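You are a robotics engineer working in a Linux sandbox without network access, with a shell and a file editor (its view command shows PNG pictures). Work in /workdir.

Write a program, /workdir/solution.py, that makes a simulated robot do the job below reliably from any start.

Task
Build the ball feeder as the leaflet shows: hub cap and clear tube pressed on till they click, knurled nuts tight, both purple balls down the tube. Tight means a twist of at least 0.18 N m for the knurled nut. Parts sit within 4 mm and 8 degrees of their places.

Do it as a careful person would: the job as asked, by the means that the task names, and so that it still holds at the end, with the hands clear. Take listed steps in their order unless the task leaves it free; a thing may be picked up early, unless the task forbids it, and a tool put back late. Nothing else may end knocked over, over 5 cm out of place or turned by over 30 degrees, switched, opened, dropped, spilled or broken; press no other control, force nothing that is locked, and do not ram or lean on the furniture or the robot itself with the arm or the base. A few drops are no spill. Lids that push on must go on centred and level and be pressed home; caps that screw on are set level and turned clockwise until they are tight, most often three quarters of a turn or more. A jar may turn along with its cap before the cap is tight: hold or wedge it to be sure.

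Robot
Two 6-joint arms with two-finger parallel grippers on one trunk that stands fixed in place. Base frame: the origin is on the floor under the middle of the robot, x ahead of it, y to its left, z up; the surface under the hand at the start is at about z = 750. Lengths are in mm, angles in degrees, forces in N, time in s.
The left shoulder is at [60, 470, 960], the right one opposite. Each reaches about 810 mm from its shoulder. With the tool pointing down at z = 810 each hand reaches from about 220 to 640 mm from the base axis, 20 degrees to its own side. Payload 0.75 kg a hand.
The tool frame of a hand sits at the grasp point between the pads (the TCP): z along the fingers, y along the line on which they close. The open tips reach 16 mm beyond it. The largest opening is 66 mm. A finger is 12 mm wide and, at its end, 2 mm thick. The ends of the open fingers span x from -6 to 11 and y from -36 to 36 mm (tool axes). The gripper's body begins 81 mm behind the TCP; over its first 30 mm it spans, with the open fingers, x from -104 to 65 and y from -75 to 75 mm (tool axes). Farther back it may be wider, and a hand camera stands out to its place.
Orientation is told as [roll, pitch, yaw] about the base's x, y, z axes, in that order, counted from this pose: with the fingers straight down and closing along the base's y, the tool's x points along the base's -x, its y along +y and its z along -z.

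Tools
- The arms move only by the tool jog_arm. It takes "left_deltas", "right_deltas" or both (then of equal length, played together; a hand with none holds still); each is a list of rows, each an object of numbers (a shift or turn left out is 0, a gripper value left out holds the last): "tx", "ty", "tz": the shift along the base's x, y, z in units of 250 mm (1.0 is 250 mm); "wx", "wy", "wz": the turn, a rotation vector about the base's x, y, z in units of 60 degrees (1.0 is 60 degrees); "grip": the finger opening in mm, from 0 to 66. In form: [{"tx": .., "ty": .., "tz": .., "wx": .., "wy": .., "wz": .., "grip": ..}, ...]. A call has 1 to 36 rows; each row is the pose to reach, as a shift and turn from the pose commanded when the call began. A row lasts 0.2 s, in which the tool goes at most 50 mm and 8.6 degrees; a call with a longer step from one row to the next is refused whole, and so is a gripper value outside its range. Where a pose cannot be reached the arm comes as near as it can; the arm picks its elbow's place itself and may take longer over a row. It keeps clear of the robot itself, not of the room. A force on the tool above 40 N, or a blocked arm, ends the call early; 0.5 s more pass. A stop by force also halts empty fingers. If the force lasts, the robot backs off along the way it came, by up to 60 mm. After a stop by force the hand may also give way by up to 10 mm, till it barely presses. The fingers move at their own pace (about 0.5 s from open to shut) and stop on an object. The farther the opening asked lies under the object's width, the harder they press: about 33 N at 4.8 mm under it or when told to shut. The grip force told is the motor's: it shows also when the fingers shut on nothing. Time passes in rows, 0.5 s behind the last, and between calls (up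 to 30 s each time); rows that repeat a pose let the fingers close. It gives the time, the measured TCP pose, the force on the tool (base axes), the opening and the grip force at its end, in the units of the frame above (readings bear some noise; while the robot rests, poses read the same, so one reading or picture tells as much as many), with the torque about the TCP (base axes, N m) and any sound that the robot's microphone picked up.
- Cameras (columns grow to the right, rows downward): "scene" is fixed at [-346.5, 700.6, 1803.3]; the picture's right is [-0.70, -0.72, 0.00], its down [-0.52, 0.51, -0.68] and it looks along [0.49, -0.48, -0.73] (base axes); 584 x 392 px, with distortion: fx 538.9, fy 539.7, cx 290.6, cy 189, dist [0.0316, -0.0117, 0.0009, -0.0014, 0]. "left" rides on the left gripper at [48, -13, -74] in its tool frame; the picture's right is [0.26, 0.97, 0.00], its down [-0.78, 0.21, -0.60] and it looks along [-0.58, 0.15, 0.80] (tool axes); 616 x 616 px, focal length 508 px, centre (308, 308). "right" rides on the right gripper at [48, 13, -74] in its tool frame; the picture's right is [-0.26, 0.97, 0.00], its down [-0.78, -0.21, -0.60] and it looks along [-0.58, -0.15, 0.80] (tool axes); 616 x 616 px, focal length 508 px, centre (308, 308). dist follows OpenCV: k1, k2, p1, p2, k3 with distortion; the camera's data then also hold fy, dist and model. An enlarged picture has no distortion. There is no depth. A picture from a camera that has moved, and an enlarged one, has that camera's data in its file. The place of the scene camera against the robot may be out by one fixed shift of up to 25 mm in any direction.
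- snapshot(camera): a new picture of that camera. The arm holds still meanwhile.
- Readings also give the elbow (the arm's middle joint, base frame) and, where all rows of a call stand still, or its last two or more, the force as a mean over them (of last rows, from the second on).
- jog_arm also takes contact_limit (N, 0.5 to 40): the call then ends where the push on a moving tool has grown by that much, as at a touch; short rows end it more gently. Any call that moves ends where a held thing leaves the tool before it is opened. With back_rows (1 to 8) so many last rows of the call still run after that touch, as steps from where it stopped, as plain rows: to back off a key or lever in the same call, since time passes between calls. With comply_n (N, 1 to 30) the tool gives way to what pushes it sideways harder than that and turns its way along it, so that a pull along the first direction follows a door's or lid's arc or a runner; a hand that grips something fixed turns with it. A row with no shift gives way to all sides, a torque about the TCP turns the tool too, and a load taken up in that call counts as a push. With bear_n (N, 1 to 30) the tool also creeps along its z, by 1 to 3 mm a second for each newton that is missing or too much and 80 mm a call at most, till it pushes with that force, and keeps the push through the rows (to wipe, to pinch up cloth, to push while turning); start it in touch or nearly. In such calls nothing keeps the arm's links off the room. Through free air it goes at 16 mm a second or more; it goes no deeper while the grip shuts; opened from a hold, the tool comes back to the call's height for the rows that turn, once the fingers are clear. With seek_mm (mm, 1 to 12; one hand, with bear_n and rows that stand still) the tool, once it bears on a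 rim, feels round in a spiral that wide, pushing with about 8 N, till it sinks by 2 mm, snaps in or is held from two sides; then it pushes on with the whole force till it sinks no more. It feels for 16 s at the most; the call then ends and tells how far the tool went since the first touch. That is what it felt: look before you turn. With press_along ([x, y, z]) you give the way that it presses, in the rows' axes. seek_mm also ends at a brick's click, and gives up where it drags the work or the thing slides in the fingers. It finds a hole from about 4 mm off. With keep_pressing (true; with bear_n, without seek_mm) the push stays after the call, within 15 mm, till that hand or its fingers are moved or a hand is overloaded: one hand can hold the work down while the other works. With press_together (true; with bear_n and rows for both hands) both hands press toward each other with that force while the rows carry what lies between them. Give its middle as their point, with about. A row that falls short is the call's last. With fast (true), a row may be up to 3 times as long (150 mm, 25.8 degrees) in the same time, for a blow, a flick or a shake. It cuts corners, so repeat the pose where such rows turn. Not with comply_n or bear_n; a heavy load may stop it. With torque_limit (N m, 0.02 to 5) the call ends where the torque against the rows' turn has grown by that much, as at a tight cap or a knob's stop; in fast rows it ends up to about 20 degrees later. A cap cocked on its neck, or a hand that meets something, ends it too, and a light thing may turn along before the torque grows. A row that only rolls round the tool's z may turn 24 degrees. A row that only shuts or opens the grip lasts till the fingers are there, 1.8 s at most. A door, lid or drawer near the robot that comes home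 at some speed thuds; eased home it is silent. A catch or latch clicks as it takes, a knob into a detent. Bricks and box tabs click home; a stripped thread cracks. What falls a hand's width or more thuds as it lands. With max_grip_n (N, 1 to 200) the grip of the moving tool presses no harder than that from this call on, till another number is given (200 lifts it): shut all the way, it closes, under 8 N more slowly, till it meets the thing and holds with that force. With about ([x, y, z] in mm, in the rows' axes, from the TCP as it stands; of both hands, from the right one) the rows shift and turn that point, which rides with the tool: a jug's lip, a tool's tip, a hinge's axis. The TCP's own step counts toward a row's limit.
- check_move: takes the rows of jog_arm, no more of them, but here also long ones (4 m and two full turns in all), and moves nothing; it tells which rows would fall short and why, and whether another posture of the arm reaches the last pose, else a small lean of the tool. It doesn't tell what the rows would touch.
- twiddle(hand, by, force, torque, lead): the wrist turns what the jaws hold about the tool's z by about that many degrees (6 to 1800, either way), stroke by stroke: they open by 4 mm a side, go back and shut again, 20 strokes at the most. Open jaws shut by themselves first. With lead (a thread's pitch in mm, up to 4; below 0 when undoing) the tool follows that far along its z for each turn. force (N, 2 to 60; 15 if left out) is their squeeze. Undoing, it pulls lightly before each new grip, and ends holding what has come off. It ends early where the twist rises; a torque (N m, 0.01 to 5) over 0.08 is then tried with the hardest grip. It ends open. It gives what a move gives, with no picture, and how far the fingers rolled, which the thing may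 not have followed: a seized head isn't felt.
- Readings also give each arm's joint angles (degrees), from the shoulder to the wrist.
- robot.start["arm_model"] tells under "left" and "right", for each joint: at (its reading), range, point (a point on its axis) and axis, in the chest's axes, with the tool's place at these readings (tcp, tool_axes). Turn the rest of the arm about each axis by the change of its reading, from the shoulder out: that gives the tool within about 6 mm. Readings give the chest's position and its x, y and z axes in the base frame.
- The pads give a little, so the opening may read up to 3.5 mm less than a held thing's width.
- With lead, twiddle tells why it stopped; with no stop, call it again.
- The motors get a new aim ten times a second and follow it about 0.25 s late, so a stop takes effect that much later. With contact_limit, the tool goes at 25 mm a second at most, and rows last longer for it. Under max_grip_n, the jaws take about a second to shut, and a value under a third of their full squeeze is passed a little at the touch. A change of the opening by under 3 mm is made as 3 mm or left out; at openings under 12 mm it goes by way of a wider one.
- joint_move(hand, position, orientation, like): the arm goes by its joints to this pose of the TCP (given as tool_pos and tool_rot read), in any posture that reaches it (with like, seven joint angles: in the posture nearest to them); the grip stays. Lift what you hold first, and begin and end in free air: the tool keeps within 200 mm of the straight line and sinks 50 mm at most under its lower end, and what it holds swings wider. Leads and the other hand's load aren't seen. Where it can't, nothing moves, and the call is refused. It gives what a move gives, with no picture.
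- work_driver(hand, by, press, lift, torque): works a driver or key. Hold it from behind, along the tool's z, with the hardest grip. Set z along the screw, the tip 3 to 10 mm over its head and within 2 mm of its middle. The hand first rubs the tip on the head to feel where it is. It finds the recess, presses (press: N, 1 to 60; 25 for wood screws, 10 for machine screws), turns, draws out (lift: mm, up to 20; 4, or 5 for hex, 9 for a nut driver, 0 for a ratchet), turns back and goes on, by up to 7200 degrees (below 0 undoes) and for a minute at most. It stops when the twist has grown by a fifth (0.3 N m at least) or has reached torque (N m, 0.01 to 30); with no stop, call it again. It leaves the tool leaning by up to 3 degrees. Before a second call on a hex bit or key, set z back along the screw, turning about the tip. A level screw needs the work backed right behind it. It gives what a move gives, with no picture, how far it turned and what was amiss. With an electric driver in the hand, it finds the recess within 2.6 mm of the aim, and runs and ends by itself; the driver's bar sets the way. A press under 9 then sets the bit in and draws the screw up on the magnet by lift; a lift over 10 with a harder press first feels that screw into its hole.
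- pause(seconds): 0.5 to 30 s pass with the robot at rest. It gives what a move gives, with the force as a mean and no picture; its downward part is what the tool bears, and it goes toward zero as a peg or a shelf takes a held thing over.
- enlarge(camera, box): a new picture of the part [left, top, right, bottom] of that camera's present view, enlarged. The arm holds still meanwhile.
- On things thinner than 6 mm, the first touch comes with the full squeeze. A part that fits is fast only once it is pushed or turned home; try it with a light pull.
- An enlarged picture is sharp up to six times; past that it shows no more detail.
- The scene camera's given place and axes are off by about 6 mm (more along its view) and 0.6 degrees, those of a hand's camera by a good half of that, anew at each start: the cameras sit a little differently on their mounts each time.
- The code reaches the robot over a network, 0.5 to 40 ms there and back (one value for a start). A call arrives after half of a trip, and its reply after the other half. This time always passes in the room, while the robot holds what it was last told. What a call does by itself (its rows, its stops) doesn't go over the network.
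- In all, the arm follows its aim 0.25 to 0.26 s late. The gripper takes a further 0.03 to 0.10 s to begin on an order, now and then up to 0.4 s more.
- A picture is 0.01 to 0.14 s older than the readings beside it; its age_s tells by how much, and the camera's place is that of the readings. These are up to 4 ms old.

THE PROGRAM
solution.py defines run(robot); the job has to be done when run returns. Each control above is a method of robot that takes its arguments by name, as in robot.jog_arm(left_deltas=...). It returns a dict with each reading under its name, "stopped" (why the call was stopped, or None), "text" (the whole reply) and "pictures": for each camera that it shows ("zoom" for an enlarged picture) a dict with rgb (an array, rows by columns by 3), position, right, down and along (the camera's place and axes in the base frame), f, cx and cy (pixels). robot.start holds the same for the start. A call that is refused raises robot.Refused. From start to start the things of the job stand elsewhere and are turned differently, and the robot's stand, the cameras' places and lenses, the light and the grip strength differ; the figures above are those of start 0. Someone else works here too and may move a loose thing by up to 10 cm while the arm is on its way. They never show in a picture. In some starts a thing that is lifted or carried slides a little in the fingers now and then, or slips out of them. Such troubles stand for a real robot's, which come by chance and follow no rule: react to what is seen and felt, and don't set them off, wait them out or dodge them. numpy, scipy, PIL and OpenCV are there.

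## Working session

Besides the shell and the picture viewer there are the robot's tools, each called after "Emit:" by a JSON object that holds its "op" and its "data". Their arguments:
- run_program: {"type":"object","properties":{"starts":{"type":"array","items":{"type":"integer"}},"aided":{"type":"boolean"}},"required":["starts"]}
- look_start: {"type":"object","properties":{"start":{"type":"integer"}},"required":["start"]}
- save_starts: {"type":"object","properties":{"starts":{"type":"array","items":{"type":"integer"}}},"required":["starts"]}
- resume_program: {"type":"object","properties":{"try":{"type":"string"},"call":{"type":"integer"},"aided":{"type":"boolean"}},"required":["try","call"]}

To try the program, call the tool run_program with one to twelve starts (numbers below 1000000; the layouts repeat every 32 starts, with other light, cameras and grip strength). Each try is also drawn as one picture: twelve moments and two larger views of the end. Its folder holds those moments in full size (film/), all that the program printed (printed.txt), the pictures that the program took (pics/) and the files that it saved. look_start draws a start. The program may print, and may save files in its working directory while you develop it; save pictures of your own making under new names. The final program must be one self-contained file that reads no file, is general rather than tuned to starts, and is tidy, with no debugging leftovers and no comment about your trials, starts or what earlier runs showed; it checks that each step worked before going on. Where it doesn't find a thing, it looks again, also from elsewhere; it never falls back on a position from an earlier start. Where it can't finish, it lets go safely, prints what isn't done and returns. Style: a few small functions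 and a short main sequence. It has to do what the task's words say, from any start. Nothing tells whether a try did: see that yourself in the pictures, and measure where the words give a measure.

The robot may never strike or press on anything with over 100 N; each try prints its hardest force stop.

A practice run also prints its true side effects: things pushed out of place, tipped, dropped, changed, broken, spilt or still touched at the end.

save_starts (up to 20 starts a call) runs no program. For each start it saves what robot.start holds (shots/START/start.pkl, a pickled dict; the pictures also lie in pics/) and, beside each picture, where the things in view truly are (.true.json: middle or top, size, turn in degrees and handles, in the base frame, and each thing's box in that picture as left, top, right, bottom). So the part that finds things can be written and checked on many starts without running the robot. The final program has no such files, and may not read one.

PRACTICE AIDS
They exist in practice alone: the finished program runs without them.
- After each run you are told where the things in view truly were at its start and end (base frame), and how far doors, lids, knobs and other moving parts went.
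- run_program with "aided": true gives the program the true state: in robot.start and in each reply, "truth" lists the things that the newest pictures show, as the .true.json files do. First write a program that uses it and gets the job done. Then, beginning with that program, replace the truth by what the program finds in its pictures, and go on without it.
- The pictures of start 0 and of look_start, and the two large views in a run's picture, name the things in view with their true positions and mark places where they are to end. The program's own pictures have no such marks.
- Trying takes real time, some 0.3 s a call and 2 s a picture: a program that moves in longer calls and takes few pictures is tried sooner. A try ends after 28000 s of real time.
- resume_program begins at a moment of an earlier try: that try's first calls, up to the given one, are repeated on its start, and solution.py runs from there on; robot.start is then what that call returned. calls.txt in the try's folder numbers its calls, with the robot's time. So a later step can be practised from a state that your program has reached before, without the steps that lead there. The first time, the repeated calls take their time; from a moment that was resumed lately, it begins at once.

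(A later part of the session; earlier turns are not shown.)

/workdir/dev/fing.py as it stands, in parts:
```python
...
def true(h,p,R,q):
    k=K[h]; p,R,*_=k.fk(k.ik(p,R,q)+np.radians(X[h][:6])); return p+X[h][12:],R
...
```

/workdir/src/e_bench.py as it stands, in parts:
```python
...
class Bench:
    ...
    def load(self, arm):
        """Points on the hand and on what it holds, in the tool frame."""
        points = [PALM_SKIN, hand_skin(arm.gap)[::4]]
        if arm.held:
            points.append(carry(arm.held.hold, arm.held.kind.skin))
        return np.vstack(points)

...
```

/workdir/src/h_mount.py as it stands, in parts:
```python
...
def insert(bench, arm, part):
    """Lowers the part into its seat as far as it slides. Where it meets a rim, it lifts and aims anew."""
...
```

```bash
cd /workdir; cat src/h_mount.py src/i_nut.py src/j_main.py; cat dev/build.py dev/hook.py dev/state.py dev/x_nut.py dev/mkres.py dev/off.py
```

```text
# ---------------------------------------------------------------- mounting

AIMS = [(0, 0)] * 3 + [(1.3 * np.cos(a), 1.3 * np.sin(a)) for a in np.arange(6) * 2.4]


def hover(bench, arm, part):
    """Brings the part over its seat and checks both in the picture. Gives the turn that it goes in with."""
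    for sure in (False, True):
        way = best_way(bench, arm, bench.seat(part), part.entry + 30)
        bench.travel(arm, arm.joints(above(bench.seat(part) @ way, part.entry + 30) @ inv(part.hold)))
        view = bench.look(arm)
        check_hold(arm, view)
        arm.place(view)
        T, met = bench.follow_base([view], [()])
        if met > .72:
            bench.move_base(T)
        if met > .72 or sure:
            return way
        bench.find_base(arm)


def insert(bench, arm, part):
    """Lowers the part into its seat as far as it slides. Where it meets a rim, it lifts and aims anew."""
    way, drift = hover(bench, arm, part), np.zeros(3)
    ends = np.outer((-1, 1), (part.kind.shape.high[0] * (not part.kind.round), 0, 0))

    def tool(height, aside=(0, 0, 0)):
        return pose(aside) @ above(bench.seat(part) @ way, height) @ inv(part.hold)

    for x, y in AIMS:
        arm.straight(tool(part.entry + 13), pace=7)
        check_hold(arm, bench.look(arm))
        aside, points = (x, y, 0) - drift, carry(part.hold @ inv(way), ends)
        arm.straight(tool(part.entry + 6, aside), pace=5)
        line_up(arm, tool(part.entry + 4, aside), points, .6, 5)
        arm.aimed = arm.angles
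        inside = part.entry - min(part.entry, 4)
        if part.name == "ball" or lower_to(arm, tool(inside), 7.5) < 1.5:
            left = lower_to(arm, tool(0), 7.5)
            say("   left %.1f" % left, arm.force)
            if left < 3.5:
                return
        drift += .6 * (carry(arm.tool(), points) - carry(tool(0, (x, y, 0)), points)).mean(0) * (1, 1, 0)
        say("   RIM, drift", drift)
        arm.relax()
        arm.straight(above(arm.tool(), 12), tool(part.entry + 22))
    raise Trouble("the %s does not go in" % part.name)


def press(arm, point):
    """Presses down on the point harder and harder. True once something clicks."""
    for force in (8, 13, 18, 23, 28, 32, 32):
        if arm.clicked:
            break
        arm.push(point, .8 * (arm.force * (.5, .5, 1) - (0, 0, force)))
        say("   push", force, arm.tool()[:3, 3], arm.force)
    return arm.clicked


def review(bench, arm, part):
    """Looks at the work and measures where the part sits. It counts as mounted only if that is its seat."""
    before, part.T, part.mounted = inv(bench.base) @ part.T, None, False
    views = bench.find_base(arm)
    seat = bench.seat(part) if part.name != "nut" else bench.base @ before
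    score, T = refine(views, part.kind, seat, bench.things(), (1, 1, 2, 2, 2, 2))
    say("   review %.2f met %.2f" % (score, fit(views, part.kind.shape, T, [.1] * 6, (.7,), bench.things())[1]), offset(T, bench.seat(part)))
    T = fit(views, part.kind.shape, pose(T[:3, 3] - seat[:3, 3]) @ seat, (.7, .7, .7, .1, .1, 1.5), FINE[2:], bench.things())[0]
    part.T, part.mounted = T, True
    if part.name == "ball": part.T = None


# ---------------------------------------------------------------- tightening the nuts

KNURL = np.array([0, 0, 10.5])
NUT_GAP = 46
NUT_DOWN = 86


def round_nut(part, yaws, tilt):
    """Tool poses with the pads at the middle of the nut's knurl."""
    return np.array([pose(carry(part.T, KNURL)) @ hand_pose(yaw, tilt) @ pose(-PAD) for yaw in yaws])


def stroke_plan(bench, part):
    """The arm, the tilt and the yaws, in clockwise order, of the best stroke round the nut."""
    yaws, options = np.arange(360, -360, -10), []
    for arm in bench.arms:
        for tilt in range(0, 56, 5):
            tools = round_nut(part, yaws, tilt)
            angles = arm.joints(tools)
            strain = np.maximum(arm.strain(angles), arm.strain(arm.joints(above(tools, 12))))
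            good = strain < 1
            good[good] = [finger_room(bench, part, part.T, above(T, -7), NUT_GAP) > 1 for T in tools[good]]
            strain[~good | (np.abs(np.diff(angles, axis=0, prepend=angles[:1])).max(1) > 25)] = np.inf
            for count in range(6, 29, 2):
                costs = np.lib.stride_tricks.sliding_window_view(strain, count).max(1)
                first = costs.argmin()
                options.append((costs[first] + tilt / 40 + 8 / count, arm, tilt, yaws[first:first + count]))
    cost, *way = min(options, key=lambda option: option[0])
    say("stroke %.2f" % cost, way[0].side, "tilt", way[1], "yaws", way[2][0], way[2][-1], "sweep", way[2][0] - way[2][-1], way[0].joints(round_nut(part, way[2][[0, -1]], way[1])).round().ravel())
    if not np.isfinite(cost):
        raise Trouble("no hand can turn the nut")
    return way


def watch_nut(bench, arm, part):
    """Measures where the nut is, and lets the base follow it if that has slid."""
    score, T = refine([bench.look(arm)], part.kind, part.T, (), (2, 2, 1, .2, .2, .2))
    say("   nut %.2f" % score, T[:3, 3], "pad off", carry(inv(arm.tool()) @ T, KNURL) - PAD)
    if score < FOUND:
        raise Trouble("the nut is out of sight")
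    shift = T[:3, 3] - part.T[:3, 3]
    bench.move_base(pose(shift * (1, 1, 0)) @ bench.base)
    part.T = above(part.T, shift[2])


def turn(arm, middle, sweep, **options):
    """Turns the hand clockwise about the upright line through the point, bearing down a little."""
    turns = np.linspace(0, sweep, int(sweep) + 2)
    path = arm.joints(np.array([pose(middle) @ spin(-a) @ pose(-middle) @ arm.tool() for a in turns]))
    leads = np.array([arm.lead(angles, middle, (0, 0, -5)) for angles in path])
    arm.follow(path, leads=leads * np.clip(np.minimum(turns, sweep - turns) / 8, 0, 1)[:, None], **options)


def stroke(bench, arm, part, tilt, yaws, **options):
    """Grips the nut, turns it through the yaws, lets go and swings back. True if it met the torque limit."""
    watch_nut(bench, arm, part)
    start = round_nut(part, yaws[:1], tilt)[0]
    for _ in range(3):
        miss = carry(inv(arm.tool()) @ part.T, KNURL) - PAD
        if abs(miss[1]) < 1.5 and norm(miss) < 3.5:
            break
        arm.straight(above(start, 10), start, pace=6)
        say("   again", carry(inv(arm.tool()) @ part.T, KNURL) - PAD)
    middle, resisted = carry(inv(arm.tool()) @ part.T, KNURL) * (1, 0, 1), False
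    arm.grip(0)
    say("   gripped", arm.gap, arm.reply[arm.side + "_grasp_force"], arm.force, arm.torque, "moved", carry(arm.tool(), middle) - carry(part.T, KNURL))
    if arm.gap < 21:
        raise Trouble("the grip missed the nut")
    before = arm.tool()
    try:
        turn(arm, carry(arm.tool(), middle), yaws[0] - yaws[-1], **options)
    except Resisted:
        resisted = True
    say("   turned", "RESISTED" * resisted, options, "by %.1f" % offset(arm.tool(), before)[5], carry(arm.tool(), middle) - carry(part.T, KNURL), arm.force, arm.torque, "about nut %.2f" % (arm.torque + np.cross(arm.tool()[:3, 3] - carry(arm.tool(), middle), arm.force) / 1000)[2])
    arm.grip(NUT_GAP)
    tools = round_nut(part, yaws, tilt)
    reached = max(1, norm(arm.joints(tools) - arm.angles, axis=1).argmin())
    lifts = 7 * np.clip(np.linspace(0, 4, reached + 1), 0, 1)
    back = [above(T, lift) for T, lift in zip(tools, lifts)][::-1]
    arm.follow(between(arm.joints(np.array(back))), fast=True)
    return resisted


def tighten(bench, part):
    """Runs the nut down till it resists, pulls it up slowly, and tries whether it bears the twist."""
    arm, tilt, yaws = stroke_plan(bench, part)
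    bench.travel(arm, arm.joints(round_nut(part, yaws, tilt)[0] @ pose((0, 0, -35))), NUT_GAP)
    watch_nut(bench, arm, part)
    start = round_nut(part, yaws, tilt)[0]
    arm.straight(above(start, 8), start, pace=6)
    for _ in range(3000 // (yaws[0] - yaws[-1]) + 4):
        if stroke(bench, arm, part, tilt, yaws, torque_limit=.15):
            stroke(bench, arm, part, tilt, yaws[:5], pace=2, torque_limit=.35)
            if stroke(bench, arm, part, tilt, yaws[:3], pace=1, torque_limit=.2) and part.T[2, 3] < NUT_DOWN:
                arm.straight(above(arm.tool(), 40))
                return arm
    raise Trouble("the nut does not get tight")


def mount(bench, part):
    say("=====", part.name)
    arm = fetch(bench, part)
    arm.clicked = False
    insert(bench, arm, part)
    if part.name in ("cap", "tube"):
        say("   clicked", press(arm, bench.seat(part)[:3, 3]))
    let_go(bench, arm)
    review(bench, arm, part)
    if part.name == "nut":
        say("=====", "tighten")
        review(bench, tighten(bench, part), part)


def run(robot):
    bench = Bench(robot)
    say("bench", bench)
    views = [view for arm in bench.arms for view in bench.calibrate(arm)]
    bench.move_base(bench.follow_base(views)[0])
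    survey(bench, views)
    for part in bench.parts:
        mount(bench, part)
import sys,glob
# usage: build.py final | build.py [extra files...]
src=''.join(open(f).read() for f in sorted(glob.glob('/workdir/src/*.py')))
if sys.argv[1:]!=['final']:
    src+=''.join(open(f).read() for f in sys.argv[1:] if not f.startswith('+'))+open('/workdir/dev/hook.py').read()+''.join(open(f[1:]).read() for f in sys.argv[1:] if f.startswith('+'))
compile(src,'solution.py','exec'); open('/workdir/solution.py','w').write(src); print(len(src.split('\n')),'lines')


# ================= development hook (not part of the final program)
import pickle as _pk, time as _tm, traceback as _tb, os as _os
np.set_printoptions(precision=2, suppress=True, linewidth=220)
_LOG = open('log.txt', 'w'); _REC = dict(views=[], calls=[], notes=[]); _N = [0, 0.]
_B = [None]; _TRUTH = {}
def say(*a):
    if str(a[0]) == 'bench': _B[0] = a[1]; return
    print('%4d %6.1f' % tuple(_N), *a, file=_LOG, flush=True)
    if str(a[0]) == '=====': _REC.setdefault('states', []).append((_N[0], _state()))
def _state():
    b = _B[0]
    return _pk.dumps(dict(base=b.base, more={k: v for k, v in b.__dict__.items() if k not in ('robot', 'parts', 'arms', 'base')}, parts=[{k: v for k, v in p.__dict__.items() if k not in ('kind', 'host', 'seat', 'entry')} for p in b.parts], arms=[{**{k: v for k, v in a.__dict__.items() if k not in ('robot', 'reply', 'held')}, 'held': b.parts.index(a.held) if a.held else None} for a in b.arms]))
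class _Spy:
    def __init__(s, r): s._r = r; s.start = r.start; s.Refused = r.Refused
    def __getattr__(s, name):
        def call(**kw):
            _N[0] += 1
            t = _tm.time(); r = getattr(s._r, name)(**kw); _REC['notes'].append((_N[0], name, _tm.time() - t, r.get('time_s', _N[1]) - _N[1])); _N[1] = r.get('time_s', _N[1])
            _REC['calls'].append((_N[0], name, kw, {k: v for k, v in r.items() if k != 'pictures'}))
            extra = [l for l in r['text'].split('\n') if 'out of reach' in l or not l.startswith(('left', 'right', 'chest', 'time_s', 'taken', 'truth'))]
            if extra or r['stopped']: say('   ', name, {k: v for k, v in kw.items() if 'deltas' not in k}, '|', ' | '.join(extra))
            return r
        return call
_place = Arm.place
def _place2(arm, view):
    _place(arm, view)
    if not hasattr(view, 'rec'): view.rec = dict(n=_N[0], side=arm.side, f=view.f, centre=view.centre, given=view.given, angles=view.angles, gap=arm.gap); _REC['views'].append(view.rec)
    if _B[0]: view.rec.update(base=_B[0].base, parts=[(p.T, p.hold) for p in _B[0].parts], held=arm.held and _B[0].parts.index(arm.held))
    view.rec.update(T=view.T, fingers=[T for s, T in view.fingers], tone=view.mat_tone, tool=arm.tool(view.angles))
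Arm.place = _place2
_run = run
def run(robot):
    t0 = _tm.process_time()
    try: _run(_Spy(robot))
    except Exception: say(_tb.format_exc()); print(_tb.format_exc()[-500:])
    finally:
        say('cpu', _tm.process_time() - t0); _pk.dump(_REC, open('rec.pkl', 'wb'))

import base64 as _b64, zlib as _zl
def _restore(robot):
    S = _pk.loads(_zl.decompress(_b64.b64decode(b'eJys/Hk4V9/3/49nKpV5njJkyjzPsneEZCZCGZMhkZnmUmYlY1LK0GBKRELYx6yQIfM8jyEyhny9Xu/P69nvd/Xq/XBd7/YfHhfO/Zx99rqdtddae5/HLcIYmY97/t2uRx8JI7Sx9jgfHUbn4uXselnY8twl9/PCzl4XPR2t3d2tL0eHkVi6nz93ycXD093rnGd0VHQY0b+PjA7b52L7P4dERWvu8Y9WwbOJDow2iD6iiadJqEkYEO1AFEZk63nZ9fy/RPh2stHBQf/zf4IwPMVoHR2dk9s77d8/NPd4RtsEq9yKKevb2NieBx/F91xRn7cELHxsiYbkvEAm5mSCcPZn8JTe+qz/vCU6fklh4l/HsSoac8velAKa55rC6ed7EENrzZvedR6k0nBPd+WuFBKkbOze3jmu/PMNRiNid7Dnf23fQPRON8KIXK3dPT2izaOPOBA67PvXrTns//+/McqdrlK4+vKqt7mgvdRXE6Z2LpGfbLUff+k8YKd5P6lUnYUYO7rJJrbnUROJTVFNhQsqVBLQqLruiLiLtQu/iHHCEjILmzgHR5QrWfzhFokdgkI/9eZ2zvPCSm68rUwM7qar/1v/mGSSPLGd82k+e/tR/I4CUCe2ed/VfhNV3mu6ua5DAXknq8sp6+XBBPMrbGunn8zqhp28xKeRjeid6mSKeNB9xXHMq+MmEkTt2i9+GAP5Lc+I0p3jqFz1KUiPH99V/3bs/b918UeRyuiY2yUAmG30Zna62lMikW2pYwMezE8+63ghhTmI3Uy49HMewY0blKKfLgGjIb84kSdRyIudYTSiVBlrJOTqd3gahc5m4jfp51qj2YNTAld+zoNuLt7JzYf/9yEUWP3S9rTOGpy7xh9Q1jYP5BVZ0pyWC8FnzROd8moC0HlC4ebqTr954kVbshTOoTtpFRcO2ZuBp9fvSy2L1IDLXs10dfwW4KkWHzH/ju7bYn55Rds8mqY6nv3YR+5vDKEkwY2bZy67A8rxKu0PO9ZRpSa3MAu8Cpb11/eZ5wMYErn5cnqni/dVLC5xX3EHEezRQnctGAHUZklgVpxGXcq8iZ6p7IiO+2VbS8BVYKFPnti0c/y5yM6OWj+N//MQwk9PLHUCd6hxYIntOCcNVPioHJhGq4AtNfd+q0wN+FV+qvT0hAI4kJn78F8Paud9j6HBtqPgQbhkfMtoPgoMzG9hGK1CN6Tdi+7QHgMx6otq/zqf3ioPKXudzN8YwqVjsgzR0j7o5nu2iN6dLlw9MTR8S8wIdYpg2sk082AuqqPp087QivIu61so+iCFPRZy3clu6MihM+SP3rcBFVamK77pbug5m8MzwrpToP6H2ud/DXmUJo+Z7lOt//MQVtWFv+ONHEXh9ldNlv0m0SPxQoqQu+7oSEi8lt8LAuh9vf3J5s7feahFco9GjgIjB7FHYvuN0FrUC1oklQOG/SYNnfougafa0c03Hp8HVrFL7ZM79+Maay13pkTlbwyhUfnPkPZ0F+SNdTDc3rl1dr97kS4i/shvL1C7PD0K7Gf5rF7tXLLI9ByJltUl1Jn/Za7g0G1ULeUVPHpgHB3fniqTF7+NasKPp9az+gMjS/4wtZ3zUI17NQhiRv/nIdyY0pUMHZhH5Bm8ormOq0rXVsuYNyvywbUr7I2VBnhQTPXH5oVzw0qz+Xnr/6LwroAWf9x+LpTnktP78XkK+FbyjXvneMT5Svsmcw8nuj/DLfyv870LX9JOIRX/G0NYmaWY7nb8IpBkFR/4tjNUhcPXl/cRmKFKtnubUaIQnm4vf7Ow07WgT0qKX05cBBUXvQOuhu5QynJ4K5mkDVkzXBO9lGwErOpnxZbmTRFptUTov2bIPO4cxkiO/zuFfI5j9CF75lFEdOp2uuoldFQjVsksvxGckQm6ES94HPJtyOp/PemKFHPxzs3vXFfxPhRjleBEsj2aR4YCSgB5+jadan4jOm6RQpjqa4AUvJM7Hu2cr2lblbz6m/rfGEJeSuZbKTvufznaL9Rnygr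0uIomMYVFouhBZ4qeixC2ithzNk+YI17ZnhuqO10kqycgUCYLBc4d/qtOLTpwi3nuU2tkJDAfYdxXvRGCXgQvzH7bmgfeZA05FsLG/+chpLuQLjk8M4/a3opRtpPVlhYrcmd/n80BTt8YGhIPE0Ge22uvXxH3l9q7bP78F4VlOmauZ/dQICm71LEH+KlI0uBL1s7xqH/aXHCZngLJ6aRL/Ot8kDT4Yliv5N8Ywq5UhbSi1Xlw2tKd0XzsCfqKnSKvHUtCm55SgshbHKtPZmGKKngCok9pvEvdnAcrHL7ONlteSPDJhY7PDy5g+FMeRFWrSUA48fynxO9uoPdlH9Xgj3lwa32pic/+6a7iL53g/72PISRCpnT0CF0SHz4zticAHTwzgz9SPo/SQ/VoDS1UMWv5PBnvwnm0T6ldcv9cGmipiRGYnyoFp5Wlqto4rWGB2OR5b6o0sAUGXxIsz4PHVkU9/pIRyObE9PSTkCO7GkZcffSNl1bz3TGhftnb112UlohIL+7cqfUAJHd9ntr3ii22UHLXvMT2HBgMVvPOW5sHB0MF5aMjXgCL4AP34/hd4TGrmBtSnwJA21X69tzoF+hjQrKq9M5xBVdPLVVMLPyVcaSjn3b33bHhyRPJlEmOF0Hl2YZbdp0JaLB/5toNKWustluGl4beFZHce8nwdeexusQZTRV06AHyOoqXuRF3AsrmKXPRfUwACltm1yvlHoBG9Fjx9sY82ANNUPWw9q77eD6M0Nrd+d/x9r/TEQ9H2510hPDieTvP6H/9Zu8SrYkXRuzhcMnrou159/9yTwQ7v5CF4Tv+/2QYDlT/Lb9gUPx/V2/H+59PjOB/Pv8n7ve4aH3O6b+cf6//v0dMtIDVf0a/oBRI/LuNILt/t3YQ/+hfrRD9z+fH//dZ+P+yCTtH3/N/yCb+c+IgfYtHA8qaWFTNqM7oWx54v0YDv7DTAMZW+TT/< truncated 29835 characters >BDp6fQV8dUdQe5TmgwzN+u8p9CTxqJXvaYv19J9sg+VazURwXNlbdNozF7MBy/PxiQ8josbKA66lvLnJAbjb8MwvOnFiVbY9Q+Dfc/B1DSZVRhGxa0LuMu7jBVRmqlCuFa/AoQIXDO7hfiHFjPWecVuqRHvRajan9MopbiM1f1LCd/kExUm+XiaT/OAzoHqzIreONAvyncFGixAC7UU5j05M5CzyaFc0rY3MBjd0X1my6t+CjEaxP+QixwwKjzhaZgcD3k/HDb2AUjHg7eyhvDCO7LSm9YJrfEpii5TdqDw5vv2L6fGdJ03n5AyC94y5xqh431ErK41oCovrB1X5XheSIRuTobimER/kLUdmQYMnY9XHUrfRms75UBFKTc4w0C6yA6+T46118P56XsRJufUcYL4w1U3vT798aBItH16RCU1mxNpr2Z0XXdkKiAhd1297v6+Rc/iJeOYoH2bUzRIyfsELP80qfZhqbARG9i4X4q8OYwjHO1Tx1RqhAvuwQXcWKEzJlPUfc5KLVoYjD5cEiMgjZIgXF9GR1oQhhSTRQosEywyplrdu1If/b+sC3eYo4IXM8OCa3Q+Em0joSpULqNQ68XBUmQiwGATxxI+MivTGWpXjqxsDmLKAU3dwVNRgN+CTki26E+aOIb485UppNsDNZz6UTb0YiTwfiC/5mg0C970hhoNc4CuYsWxfB/y2BaUdIIUfKpe1XTHnxV9m95EPQGHvC0ol43F6GY2/v8fSNKhTaHL9hUh8JbDcqFMjsfn6/pNfYEeOIJlB263Cj6B9vOW9K6436t4TY81wBcyqtHylfKO4e/zKpIIRduu+0OWnVhOL8By00gtmwDm9rAx3BPxz88L3gEPTdjvXKbder8XjwmUZpUWw1PZyUcA6fcPiCVs6ss9ekc2KdHpWLRuyDgKy1R6QpEndfRl6AIycwWxXSecRNB52AsOsVuRnHmg7kkHC6ZeJPgN1it+77uEsHKvs9tv6cJIszMG0YJGSyD84gV+odHcqPa0F7QEODkW4xyOI5QiR57wT2XsohnDK5AQQccePSjB8DNoKh4nfSBgAv0fyjuWM2WElH5GbxroeAzCp0NYV7EDwSn1Z+9Wgc7RO64RMn91sgszOe8MaQ/vYrps0rp/tF3Z+CJGu/u/z1uCfrn9l9TvOErUBNXCh62uAZslHY8Wnn7p/fbyi2tFHNuwfxyVFkFUnhw+eeCRGSFMyw2PcGnki/9A92SSRJlqoOPFhwoZOADUUrKK8G1qL5ePC4kumdjxqjaDLSTK80UPxfu1vEBFkbC0SY0YRBVLHBR+TMUga4bs0D3waVMbrVUWTX5nfAsG4DCXvphWtSApyQEVJ7eG6HvgLUtBHkKb7AilkFxqcMfjKBqy2rTt0FNFjA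8ZGeNVVtGCl4p5J2jwpOL/OGLpelQrYN8LF7ir78OApc+oLbeOQGAPGwIQdftwV2oUSe3ABvBmidYH9KqN6IhmOW5u+S1KJrp72/3HPyxC7h77/mlR+IlN6vUm/cHQQqFAHRrHrj6MALRiESkt8ywCi3MD1dhLf9wHQ04Jjj0NpblE0c/s4nCHdgauo0wYgV+oEY/Xjsg9ZewM+iVcjIuPOndi8dNZTU7heDGFbf03mJYnAhJpRfz50AVrvdPjoy9aN3knoRsu/UlAh2IHhAf+h8Agi69SzpW84fFZZKQK/xMgkkG/tmpRf+3Y62HF+IeAcVlvTi0auC3QfhZlcWxz3tAWCw+75PTj87xn+cIdDSaR5pEnhQB5niPi9zSChTJuHbcZg80zvjosGGnan/WOUqYArDh4NQHQUJ1mkc38WyqQU5U/riOp1xK4TKXc48Zr0wjmbF64YnyT4DFQXuF6wmbUD90A0/EGmAbfE03j6cPwD0jh3FF3YeAhY1jnwO+H1A5bnf4WI+P4z2wRdC/aZgYF6io2VzfRDsMi1ScDEcR2fX8J8rVv6W7i9Px4G5Vs/tQ4aS2p7zbUY1mKDRSr7dijug+exh5JAtSwBqZg8TBWQHQQLnl6jTzD+HmmUgPydZyDpy79YrjoPU8A4z8/3jI1xQxPEpPrHdsR/sYmzC9AUvC2PtZ4+Ts1QtgXusazvW4igxfL7rBWJEjaikFoSWbAn9a8d+o968ce8+7BrR3kQaLQIos0Wde8S1DrzvlZV1711AwWJnr0qM0mIm8WZ6auO4h1IwAdGeD/ePQvlYKGTOegwmmcxgz5pOQ3km64SUrJ1wefqNr6uBDnwfcAqf3RLi9DKxJ6auK/F3golGdwZ2kimwYH5O8cVkI4iIE+neH7OA1t7cDyTjmQaFj9L4XTlbkYlbMplLUD2KuqPOck7QC/M+lkzPfAMh9s9OYqNBbcBLAkrSZU6jdQF6QRFnaxzPa3sbBqcH14Z/wdrz35es41QI1bckZLJCrqjahbs4/5D1/J5VZCt4IYfad18cAROG9uG3GfF+akc4rakiw1YGLqxkDh68dwg+C1gPBL3pgG5Hlih1/Y+n+QQor9dZZQphWQ3h8V3kBWhPtNCdFOJN1PLqXOUj4zUgPVmBFp1m/yX85qzI8KfZSYqRR3OzZ0kvgi8Vq1KCtD2oW7+fJWNoDmhmL0QIuZJh4+cfXLOvoMUJmV1s12rI90lCqU13p9cq0jDyjNvp1rcGcP3Du5N4pZTw3E4/4rNFWpDCCHI9rQI4IWOR/1hd82sH4FTnIMtamQTc+yQWGYKbwKp5cEdxKAdmmyM+WyI7DfwqU24D9lZ0JkLubinxR+TT9fmEx14vLCr1QaEcQREqexOqa1TTBhhYS8O43vwBmXcTqluu5jie1/Ym658vH+Ti3X7660V+X2nPRhbqVdda//QLoft/rozykyljp0dA57knlTcOjQCa0VmDb5w/V6LgYlkJTo9OBh6vjy1JR/LCLCfFC0bOk8A0sORsTNEQ+O+/DxpcuSnOzo9lLe2gsXHFUPMsvyxFFgF2M3pZstplGLCzyAZyhyz8a/fK9OFbTwYCbJR5d2octglO9p62l11rB5xd115L1ONhgy214qtTeNihbJ0a1cNUuLX7LIXx8t6rwBui12bt9VTggeVn+iZbcnBN1ijvWTolvCBmqLLzph78kHjq9JVy3K28LxUUCQLLM0Di3s4TQ+xVyKrlwlgILENMLUxv8y0U4YJeap+FUj1yfWgxsqw3hS4YxMf6aXai65+sNjwZj2L72rmC6RbTkeRt92y/5S5gZCFln7YwhV5nlx9RXPotShSd4VPjZ+O2H5jgG1WzoEv94CSHn/H+x7i9jOuDEGFnh9eAORp96mgeBkKhQhGbsz+3W9fJmU17gofJ1l0qT3IShC9AzyWJrzyYLmVkjvm+H/syw/gOw7nfhLF7Kg5LRt/wYCi60e/xhhE+PZZiNji/CqRHDJfq/4O+7lXP9MrQjoPwaMPRLxlX92Nbn33Nj+uTwq+ExB0B2bzw1dWU5f5INsjs3FrKG4dbVDZ0qk6a7p0KhBSF8U/TleGd2fawd+KKMFQ6dzbuKw189eJKZMeiDuw9eUTYJxc3ZASiX9YYj8+AwepmTWuWarQ4u0UdrFOGtoAvgVuqAjSurtPoI2hA7qmXh99ETqGBuA9lJnPtqE/aULdJ4Cim2dXodwnLQFXO1MqZLzuBaIXjZSHpaTR6wZBKPuK39GU4yzi5Ak9uv/v7RVSXfpHiE+CXEzMcksHtZSKivop/9kgB6awLR7wb24CI6nPHqM8/v58QWZiFmeUWWrl45RPjKC/Uuywy8XKeB1u72K8rRfZj91fgZX1Mcc0RrOrrPOkR2k0Q1RZy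Y4F/L3woxdYRZrAGzj87XKGY+J1Yqjv8RXKiNgt85KzivryTAUuymgrvAfgw+qhKfwBgh0WLyu+sWFnhR6OHq8+tcHd/icuDHfyfqULth3Qng9RU4E5C684QPVkYl9+3etzlG8jXjE2MTNSHAgkumheEcXd/X5AyhMRemEEzfEQRxS0NoPpsOlNVZSnoUb+L57OPDHK78a88JWkGrD1WCl9Xh8FL7Rz2dslh8Oa6Mv2mlTE24Nm1Z/ZiJhA+MfzlaPowYOTnlFB3HkU8h64IfBP5Ld3fOww+6oM62+/+4jlGn1RwykaWU2e9h17hhozYM4YPrQujKK+o9oynuTzwLP8UKXXx59p9ax/7wnxVCKFS382TD54zwftHRE9a1IjAU9RMx2REfoRMYVGsMmGkMHZwrPBscvs6IKLQGIpJmwEPS/dnnrfpQfQm+y8NhXwn/PbdYF7yPc2FlfLOXTy1uRuTFd66Nh/LgK15G1PoWnNBPJrkmjlbFuw810pJyQBulqDmh0e4pAS1YM2+Fce6i8pwpy/tTR51echXaiDKGMmDpY3QxfPuPQUDbfzyo8pxd39d6mKb4gVLEBGds9f9wGFQ3eH3xlt2FCi5By1OZhhgCl4LbZ2ps6B7lY2EJC0P7DinFIMS3gLJ/R6fh+MhZmh40PzFey9wOkGNMvLKKEjsTlPQyhlGp/ZYqcvS/xbC76MO3DMTJNv3MqkGFQ31+8rAe4su1cV3uKEWxS7Y63WrEbBM2EMarQq0tfq+Q3j3z+8XYq/sEy8wje57H+JcdBWFIkVkh8cHN8CwsGh6d9KP3d/Ww0ofSTuFsdRN4iG+g71gB215ookpG1YW4ZhXv2cnlBcQIAsj/R54F/tDi/hY18G0ZlUtcmSFvfy5rUEnPoATsZ/nh0YOY6rhyxSxvPSwvOeKklMHbomk24H9x3S7tSBlDVPPZcPDUEJmbN/XegMYUaBRSm1HiYV1cyrsHNOEHOmFw7XHcZ/Km6d7M8FvWozmyx/DcTAOpBmbqJQEBgHB2sFdHuN2WMsw9ZdD2bNAWbmnm4/hLfBjb7EeL8kBbScl75c6WWEv+ENER/c4g4Iu/Hf6JoNATDe8OPfCOBJ5d+6yPPtvCUyNTiSzBgPbT3+devWhPEkSyJv8lG64D7eXcV+bRniH+lFZYeiDJnoM+Ui6aoHwn98vvywtZq2+EektfeltHDkCl7yra8btRsFFGb2rW8tCP9glxIx4ZOTyY3cXuVUuhyYit1Lnvte3ubCXnORrGsbNIIrcfiOn5bvd2aOGxB8sGoADzRmjOEpmqEVlfHh+vgPgvXR8UDTGjTElJelurs4BVhZWuqKmbegQ53575NWkAdmYhu8WrB2Bfh5o/3KhAXz7Uqu305AICxuXEnYU0oIN1t/4ETHuU3nXTlY4JNXNonHLLlpr+0KQBDl7bt1+CgT6ddWLTc0wGqXRFQqHt+DT7q9nzxaNA0NPiZTK7AFAJC3zocHDAevL1blinR8H7vbsJLhTOACIGQQ4bWbGEcGXPI2jC7+l+9twfcOgI2v7kDnEK979RLUJPD8/Vu1ljbv7e+nFm6p68BroHlEWefaqDe0LHcradfLn90tNM7JjXPyGwj8J5AioUUNuoQTp3ebsMIQ50jhX5ce+TCpP262OCQFs5nRJp7vECniXqDzma0eKTdqthBE+GUHSoiOCMrnf02b+6ddMbFwkmFSbjdenpyvg9cmMdhHmTaA0d6B0o4gYq+cZsCaKWUQ29NX7DEL+GeO3tj9JhIf3c64vVlmbm15blDCm/w7+53lqaO+5kot/+i8WMnvd/2n6D+YE+8bqneLZ4CE3Op9zK/QwpT5bTaRXD9rZt/fvezKPSqZSAi6k6kP/OzmVKTmLfz5Te70/PlIJann8Sa1kf+qXa/ubX+lvHqZ/akeiP8Frb/xL07+py9DfVGbIj/a1Ur/vtb/WYPnLf+uvu7D8/b3/7Vrgqf/v8wvQ//f3Pz/S/n9+5Pf3KU2nUitWqQERnPpGVdA6hm4KS7Hx+AygFQrqLCqoDDXeyMTe/DID5ETSh+n2VKNLrrVXla+XIq3E11Q9+byQ03wq40zjSbDx5LicJ+MgstE89rg5dRyszKhPBIRuj7zM3u1/LvL/L23ZZUtnUq4qCixaquSaDAUxFiH6wY03ZBe8plqeyDddCoJnmwnMpHPRjHMufuZowV9P71/aMt+/fuKgLbM//8slz7y1GdCinUeeXIrmxivNqM2QDRxNLgGBglp+Hy9SQBH36z31jE3Aa0fXpTubhJi8cNXFilcUmExXe9czM2KsXyrTmfzeLljF9iTwAyoHMP1y7FI8hk6rTRwYW84BMnyW0Qr+npilBi3eg5QArNR1IO6evh3cqfTm63mfJkDFJSfJO/QR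jEoFsFyWvP4nW5m9/x9L1vCy9jr0/wCx3g7o'))); _N[0] = 288
    b = Bench.__new__(Bench); b.robot, b.parts, b.base, b.arms = robot, kit(), S['base'], []
    for p, v in zip(b.parts, S['parts']):
        if isinstance(v, dict): p.__dict__.update(v)
        else: p.T, p.hold, p.mounted = v
    for d in S['arms']:
        a = Arm.__new__(Arm); a.__dict__.update(d); a.robot = robot; a.reply = dict(text=''); a.held = None if d['held'] is None else b.parts[d['held']]; b.arms.append(a)
    b.__dict__.update(S.get('more', {})); say('bench', b)
    return b

def _truth(bench, arm):
    arm.picture(); say('   truth', [(t['name'][:6], t['centre'], t['yaw'], t['tilt']) for t in _REC['calls'][-1][3].get('truth', []) if any(k in t['name'] for k in ('nut', 'base', 'tube', 'purple'))])
def _seek(bench, arm, part, aside):
    way = hover(bench, arm, part)
    def tool(h, a=(0,0,0)): return pose(a) @ above(bench.seat(part) @ way, h) @ inv(part.hold)
    arm.straight(tool(part.entry + 13), pace=7); check_hold(arm, bench.look(arm))
    arm.straight(tool(part.entry + 6, aside), pace=5); line_up(arm, tool(part.entry + 4, aside), carry(part.hold, [(0,0,0)]), .6, 4); arm.aimed = arm.angles
    say('   before seek', offset(arm.tool() @ part.hold, bench.seat(part) @ way)[:3])
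    down = forward(arm.joints(above(arm.tool(), -5)))[:3, 3] - forward(arm.angles)[:3, 3]
    try: arm.send(np.zeros((3, 6)), bear_n=8, seek_mm=4, press_along=unit(down).tolist())
    except Trouble as t: say('trouble', t)
    say('   after seek', offset(arm.tool() @ part.hold, bench.seat(part) @ way)[:3], arm.force, arm.clicked)
    arm.aimed = arm.angles
    for _ in range(4):
        if arm.force[2] < 2: break
        arm.push(arm.tool()[:3, 3], arm.force * (.5, .5, 1)); arm.aimed = arm.angles; say('   unload', arm.force)
    say('   after unload', offset(arm.tool() @ part.hold, bench.seat(part) @ way)[:3], arm.force)
    _truth(bench, arm)
    if not arm.clicked: arm.straight(above(arm.tool(), 35))
def _run(robot):
    global stroke_plan
    bench = _restore(robot); P = bench.parts
    for a in bench.arms: a.clicked = False
    for p in P: p.leads = []
    for part in P[7:]:
        say('=====', part.name)
        arm = fetch(bench, part); arm.clicked = False
        if part.name != 'ball':
            _seek(bench, arm, part, (2, -1.5, 0))
        if not arm.clicked: insert(bench, arm, part)
        say('=====', 'inserted')
        if part.name == 'tube': say('   clicked', press(arm, bench.seat(part)[:3, 3]))
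        let_go(bench, arm); review(bench, arm, part); _truth(bench, arm)
        if part.name == 'nut':
            say('=====', 'tighten')
            _sp = stroke_plan
            def stroke_plan(bench, part):
                a = bench.arms[1]; x, y = part.T[:2, 3] - a.calibration[12:14]; yaw = int(np.degrees(np.arctan2(y, x)) / 10) * 10
                yaws = np.arange(yaw + 50, yaw - 51, -10); say('strain', a.strain(a.joints(round_nut(part, yaws, 30))))
                return a, 30, yaws
            try: arm = tighten(bench, part)
            except Trouble as t: say('TROUBLE', t); arm = bench.arms[1]; arm.grip(NUT_GAP); arm.straight(above(arm.tool(), 40))
            _truth(bench, arm)
            a, tilt, yaws = stroke_plan(bench, part); start = round_nut(part, yaws, tilt)[0]; a.straight(above(start, 8), start, pace=6)
            for k in range(2): stroke(bench, a, part, tilt, yaws[:5], pace=2); _truth(bench, a)
            a.straight(above(a.tool(), 40))
            review(bench, arm, part); _truth(bench, arm)
# usage: mkres.py run start call  -> writes dev/state.py which gives _restore(robot)
import sys,pickle,base64,zlib
run,s,n=map(int,sys.argv[1:4]); rec=pickle.load(open('/workdir/runs/%03d_start%d/rec.pkl'%(run,s),'rb'))
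st=[x for k,x in rec['states'] if k==n][-1]
open('/workdir/dev/state.py','w').write('''
import base64 as _b64, zlib as _zl
def _restore(robot):
    S = _pk.loads(_zl.decompress(_b64.b64decode(%r))); _N[0] = %d
    b = Bench.__new__(Bench); b.robot, b.parts, b.base, b.arms = robot, kit(), S['base'], []
    for p, v in zip(b.parts, S['parts']):
        if isinstance(v, dict): p.__dict__.update(v)
        else: p.T, p.hold, p.mounted = v
    for d in S['arms']:
        a = Arm.__new__(Arm); a.__dict__.update(d); a.robot = robot; a.reply = dict(text=''); a.held = None if d['held'] is None else b.parts[d['held']]; b.arms.append(a)
    b.__dict__.update(S.get('more', {})); say('bench', b)
    return b
'''%(base64.b64encode(zlib.compress(st)),n))
# offline helpers: load src and recorded views
import glob,pickle,sys,json,time,os,re
sys.path.insert(0,'/workdir/dev')
exec(''.join(open(f).read() for f in sorted(glob.glob('/workdir/src/*.py'))))
from PIL import Image,ImageDraw
np.set_printoptions(precision=2,suppress=True,linewidth=220)
def say(*a): print(*a)
def rundir(run,s): return '/workdir/runs/%03d_start%d'%(run,s)
def load(run,s,pick=None):
    d=rundir(run,s); rec=pickle.load(open(d+'/rec.pkl','rb'))
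    fs=[f for f in sorted(glob.glob(d+'/pics/*.png'),key=lambda f:int(os.path.basename(f).split('_')[0])) if not os.path.basename(f).startswith('000_')]
    out=[]; i=-1
    for k,r in enumerate(rec['views']):
        i+=1
        while norm(np.array(json.load(open(fs[i][:-3]+'json'))['position'])-r['given'][:3,3])>.2: i+=1
        f=fs[i]
        if pick and not pick(k,r): continue
        g=r['given']; v=View(dict(rgb=np.array(Image.open(f).convert('RGB')),f=r['f'],cx=r['centre'][0]+.5,cy=r['centre'][1]+.5,position=g[:3,3],right=g[:3,0],down=g[:3,1],along=g[:3,2]),r['tone'])
        v.T=r['T']; v.fingers=[(FINGERS[k],T) for k,T in zip((-1,1),r['fingers'])]; v.rec=r; v.file=f; v.angles=r['angles']; out.append(v)
    if run==10:
        g,X=pickle.load(open('/workdir/tmp/bund.pkl','rb')); S=(0,1,2,4,6,7,9,10,11,12,14,15)
        for v in out:
            side=v.rec['side']; x=X[S.index(s)*2+(side=='right')]; tool=pose(x[12:15],x[15:])@forward(v.angles+x[:6]); v.T=tool@pose(x[6:9],x[9:12])@rec[side][2]; v.tool=tool
            v.fingers=[(FINGERS[k],inv(v.T)@tool@pose((0,k*v.rec['gap']/2,0))) for k in(-1,1)]
    return rec,out
def draw(v,items,scale=1,crop=None):
    im=Image.fromarray(v.rgb).resize(tuple(int(x*scale) for x in v.size),Image.BICUBIC); d=ImageDraw.Draw(im)
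    for it in items:
        sh,T=it[:2]; col=it[2] if len(it)>2 else (255,0,255)
        uv=v.outline(sh,T)[1]
        for x,y in (uv+.5)*scale: d.point((x,y),fill=col); d.point((x+1,y),fill=col)
    if crop is not None:
        c=(v.project(np.array(crop[0],float))+.5)*scale; h=crop[1]*scale; im=im.crop((c[0]-h,c[1]-h,c[0]+h,c[1]+h))
    return im
def sheet(ims,cols,size,out='/workdir/tmp/a.png',labels=None):
    S=Image.new('RGB',(cols*size,-(-len(ims)//cols)*size))
    for i,a in enumerate(ims):
        a=a.resize((size,size),Image.LANCZOS)
        if labels: ImageDraw.Draw(a).text((3,3),str(labels[i]),fill=(255,255,0))
        S.paste(a,(i%cols*size,i//cols*size))
    S.save(out)
def plots(panels,cols,w=620,h=130,out='/workdir/tmp/a.png'):
    S=Image.new('RGB',(cols*w,-(-len(panels)//cols)*h),'white'); d=ImageDraw.Draw(S)
    for i,(name,series) in enumerate(panels):
        x0,y0=i%cols*w,i//cols*h; lo=min(np.min(s) for s in series); hi=max(np.max(s) for s in series)+1e-9
        d.rectangle((x0,y0,x0+w-1,y0+h-1),outline='grey'); d.text((x0+3,y0+2),'%s %.2f..%.2f'%(name,lo,hi),fill='black')
        for s,col in zip(series,('blue','red','green','orange')):
            P=[(x0+10+k*(w-20)/max(len(s)-1,1),y0+h-6-(v-lo)/(hi-lo)*(h-20)) for k,v in enumerate(s)]; d.line(P,fill=col)
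            if col=='red':
                for x,y in P: d.ellipse((x-1,y-1,x+1,y+1),fill=col)
    S.save(out)
def rd(r,side):
    T=pose(np.array(r[side+'_tool_pos'])-(60,470 if side=='left' else -470,960)); T[:3,:3]=Rotation.from_euler('xyz',r[side+'_tool_rot'],degrees=True).as_matrix(); return T@FINGERS_DOWN
def scene(v):
    r=v.rec; K=kit(); it=[(BASE,r['base'],(255,0,255))] if 'base' in r else []
    for k,(T,h) in enumerate(r.get('parts',[])):
        if r['held'] is not None and r['held']==k and T is None and h is not None: it.append((K[k].kind.shape,r['tool']@h,(255,0,0)))
        elif T is not None: it.append((K[k].kind.shape,T,(0,255,255)))
    return it
def show(run,s,ns,cols=3,size=616,box=None,over=True):
    rec,V=load(run,s,lambda k,r:r['n'] in ns); ims=[draw(v,scene(v) if over else [],1 if box is None else 2) for v in V]
    if box: ims=[im.crop([2*x for x in box]) for im in ims]
    sheet(ims,cols,size,labels=[v.rec['n'] for v in V])
def bench_at(v):
    b=Bench.__new__(Bench); b.parts=kit(); b.base=v.rec['base']
    for p,(T,h) in zip(b.parts,v.rec['parts']):
        p.T,p.hold=T,h; p.mounted=T is not None and (p.host is None or p.host.T is not None) and norm(T[:3,3]-b.seat(p)[:3,3])<9
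    return b
```

```bash
cd /workdir; export OMP_NUM_THREADS=1; cat dev/lay.py | head -20; python3 - <<'E'
import sys; sys.path.insert(0,'dev')
import json,glob
for s in range(16):
    seen={}
    for f in glob.glob('/workdir/shots/%d/**/*.true.json'%s,recursive=True):
        d=json.load(open(f)); d=d if isinstance(d,list) else d.get('things',d)
        for t in d: seen[t['name']]=t
    b=[t for n,t in seen.items() if 'base' in n][0]['centre']
    if s==0: print(list(seen))
    print(s,[(n[:22],[round(t['centre'][i]-b[i]) for i in(0,1)],[round(x) for x in t['size']]) for n,t in seen.items() if not any(k in n for k in('base','servo','chute','shelf','wheel','cap','bridge','nut','tube','purple','mat','leaflet','board'))])
E
```

```text
import json,sys
def things(s):
    T={}
    for c in ('scene','left','right'):
        d=json.load(open(f'/workdir/shots/{s}/pics/000_{c}.true.json'))
        for t in d['things']: T[(t['name'],tuple(t['centre']))]=t
    return list(T.values())
if __name__=='__main__':
  for s in range(16):
    T=things(s); b=[t for t in T if t['name']=='feeder base'][0]; bx,by=b['centre'][:2]
    o=f"{s} base {bx:.0f},{by:.0f},{b['yaw']:.0f} z{b['foot_top_z'][0]:.0f}|"
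    for n,k in (('servo','sv'),('ball chute','ch'),('shelf plate','sh'),('pocket wheel','wh'),('hub cap','cap'),('tube bridge','br'),('knurled nut','n'),('clear tube','tu'),('purple ball','b')):
        for t in T:
            if t['name']==n:
                o+=f" {k}({t['centre'][0]-bx:.0f},{t['centre'][1]-by:.0f}"+(f",{t['yaw']:.0f}" if k in('sv','ch','sh','br','tu') else '')+(f",t{t['tilt']}" if t['tilt'] not in(0,) and (k!='tu' or t['tilt']!=90) else '')+(f",z{t['foot_top_z'][0]:.0f}" if t['foot_top_z'][0]!=757 and k!='sh' else '')+')'
    print(o)
['servo', 'ball chute', 'shelf plate', 'pocket wheel', 'tube bridge', 'purple ball', 'knurled nut', 'hub cap', 'clear tube', 'feeder base', 'green work board', 'ball feeder leaflet', 'craft stick', 'green ball']
0 [('craft stick', [105, -410], [114, 10, 2]), ('green ball', [149, -497], [19, 19, 19])]
1 [('craft stick', [105, -410], [114, 10, 2]), ('green ball', [149, -497], [19, 19, 19])]
2 [('craft stick', [105, -410], [114, 10, 2]), ('ball dish', [155, -510], [102, 99, 36]), ('blue ball', [168, -505], [19, 19, 19])]
3 [('craft stick', [105, -410], [114, 10, 2])]
4 [('craft stick', [105, -410], [114, 10, 2]), ('green ball', [149, -497], [19, 19, 19])]
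5 [('craft stick', [105, -410], [114, 10, 2])]
6 [('craft stick', [105, -410], [114, 10, 2])]
7 [('craft stick', [105, -410], [114, 10, 2]), ('yellow ball', [142, -516], [19, 19, 19])]Traceback (most recent call last):
  File "<stdin>", line 10, in <module>
KeyError: 'size'
```

```bash
cd /workdir; export OMP_NUM_THREADS=1; grep -a "turned\|truth" runs/017_start0/log.txt | cut -c1-210 | tail -22; grep -a " nut " runs/017_start0/log.txt | grep -av turned | awk '{print $7,$8}' | tr '\n' ' ' | cut -c1-700
```

```text
 406  640.0    turned  {'torque_limit': 0.15} by -100.6 [ 0.56 -1.66 -0.39] [-2.2 -6.5 -0.1] [0.27 0.04 0.09] about nut 0.09
 411  648.0    turned  {'torque_limit': 0.15} by -100.7 [ 0.78 -1.83 -0.36] [-4.1 -6.4  1.1] [0.25 0.07 0.05] about nut 0.07
 416  655.5    turned  {'torque_limit': 0.15} by -100.5 [-0.25 -2.9  -0.76] [-3.5 -7.8  0.9] [ 0.2  -0.02  0.06] about nut 0.07
 421  663.0    turned  {'torque_limit': 0.15} by -100.6 [ 0.19 -2.57 -0.68] [-4.3 -7.3 -0.1] [0.27 0.04 0.05] about nut 0.05
 427  673.0    turned  {'torque_limit': 0.15} by -100.6 [ 1.48 -1.66 -1.12] [-3.3 -7.1  1.5] [0.39 0.08 0.04] about nut 0.06
 432  680.5    turned  {'torque_limit': 0.15} by -100.8 [-0.24 -2.06 -0.52] [-4.1 -7.6  0.7] [0.24 0.05 0.01] about nut 0.03
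 437  687.9    turned  {'torque_limit': 0.15} by -100.9 [ 0.29 -2.19 -0.19] [-2.2 -6.7  1.9] [0.26 0.04 0.06] about nut 0.06
 442  695.4    turned  {'torque_limit': 0.15} by -101.0 [ 0.7  -2.26 -0.75] [-5.4 -7.7  1.9] [0.24 0.11 0.09] about nut 0.10
 447  702.6    turned  {'torque_limit': 0.15} by -100.3 [ 0.49 -1.65 -1.03] [-4.  -7.   0.8] [0.25 0.04 0.06] about nut 0.08
 453  712.8    turned RESISTED {'torque_limit': 0.15} by -97.4 [ 1.58 -1.37 -1.12] [-0.3  0.4  5. ] [-0.15  0.04 -0.17] about nut -0.17
 458  721.9    turned RESISTED {'pace': 2, 'torque_limit': 0.35} by -14.8 [-0.46 -0.48 -0.06] [-0.4  1.3 -3.9] [ 0.11 -0.18 -0.15] about nut -0.15
 463  733.7    turned RESISTED {'pace': 1, 'torque_limit': 0.2} by -11.2 [ 0.88 -0.99 -0.25] [0.  0.1 0.1] [-0.09  0.01 -0.12] about nut -0.12
 467  737.9    truth [('tube b', [418.0, 27.0, 830.0], -108.0, 0), ('purple', [252.0, 109.0, 766.0], -154.0, 1), ('purple', [226.0, 319.0, 766.0], -16.0, 1), ('knurle', [438.0, 85.0, 854.0], -157.0, 0), ('knurl
 471  748.8    turned  {'pace': 2} by -39.7 [-0.61 -1.56 -1.3 ] [ 5.4  5.3 -2.9] [-0.02  0.16  0.11] about nut 0.11
 474  751.1    truth [('tube b', [418.0, 27.0, 830.0], -108.0, 0), ('purple', [252.0, 109.0, 766.0], -154.0, 1), ('purple', [226.0, 319.0, 766.0], -16.0, 1), ('knurle', [438.0, 85.0, 854.0], -158.0, 0), ('knurl
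 477  758.1    turned  {'pace': 2} by -39.8 [ 0.8  -0.55 -1.09] [ 3.   3.3 -2.3] [-0.04  0.05  0.08] about nut 0.08
 480  760.4    truth [('tube b', [418.0, 27.0, 830.0], -108.0, 0), ('purple', [252.0, 109.0, 766.0], -154.0, 1), ('purple', [226.0, 319.0, 766.0], -16.0, 1), ('knurle', [438.0, 85.0, 854.0], -157.0, 0), ('knurl
 486  767.4    truth [('tube b', [418.0, 27.0, 830.0], -108.0, 0), ('purple', [252.0, 109.0, 766.0], -154.0, 1), ('purple', [226.0, 319.0, 766.0], -16.0, 1), ('knurle', [438.0, 85.0, 854.0], -157.0, 0), ('knurl
 510  819.8    truth [('tube b', [419.0, 26.0, 830.0], -108.0, 0), ('purple', [252.0, 109.0, 766.0], -154.0, 1), ('purple', [226.0, 319.0, 766.0], -16.0, 1), ('knurle', [438.0, 85.0, 854.0], -157.0, 0), ('knurl
 546  861.1    truth [('tube b', [419.0, 26.0, 830.0], -108.0, 0), ('purple', [252.0, 109.0, 766.0], -154.0, 1), ('purple', [226.0, 319.0, 766.0], -16.0, 1), ('knurle', [438.0, 85.0, 854.0], -157.0, 0), ('knurl
 574  903.4    truth [('tube b', [419.0, 26.0, 830.0], -108.0, 0), ('purple', [252.0, 109.0, 766.0], -154.0, 1), ('purple', [419.0, 26.0, 822.0], 146.0, 13), ('knurle', [438.0, 85.0, 854.0], -157.0, 0), ('knurl
 602  945.1    truth [('tube b', [419.0, 26.0, 830.0], -108.0, 0), ('purple', [419.0, 27.0, 841.0], -168.0, 45), ('purple', [419.0, 25.0, 822.0], 146.0, 17), ('knurle', [438.0, 85.0, 854.0], -157.0, 0), ('knurl
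-18. -212.2 [('right', 0, -65.05 89.19] -64.88 89.33] -65.99 89.25] -67.43 89.12] -68.14 88.82] -69.01 88.43] -70.76 88.17] -71.56 87.89] -72.65 87.67] -73.25 87.24] -74.03 86.93] -75.69 86.81] -76.71 86.6 -78. 86.28] -78.79 85.86] -79.97 85.73] -81.92 85.28] -83.77 85.38] -84.85 85.09] -86.14 84.6 -87.58 84.2 -88.88 84.06] -89.93 83.81] -90.92 83.65] -91.06 83.67] -91.06 83.44] -91.51 83.55] 
```

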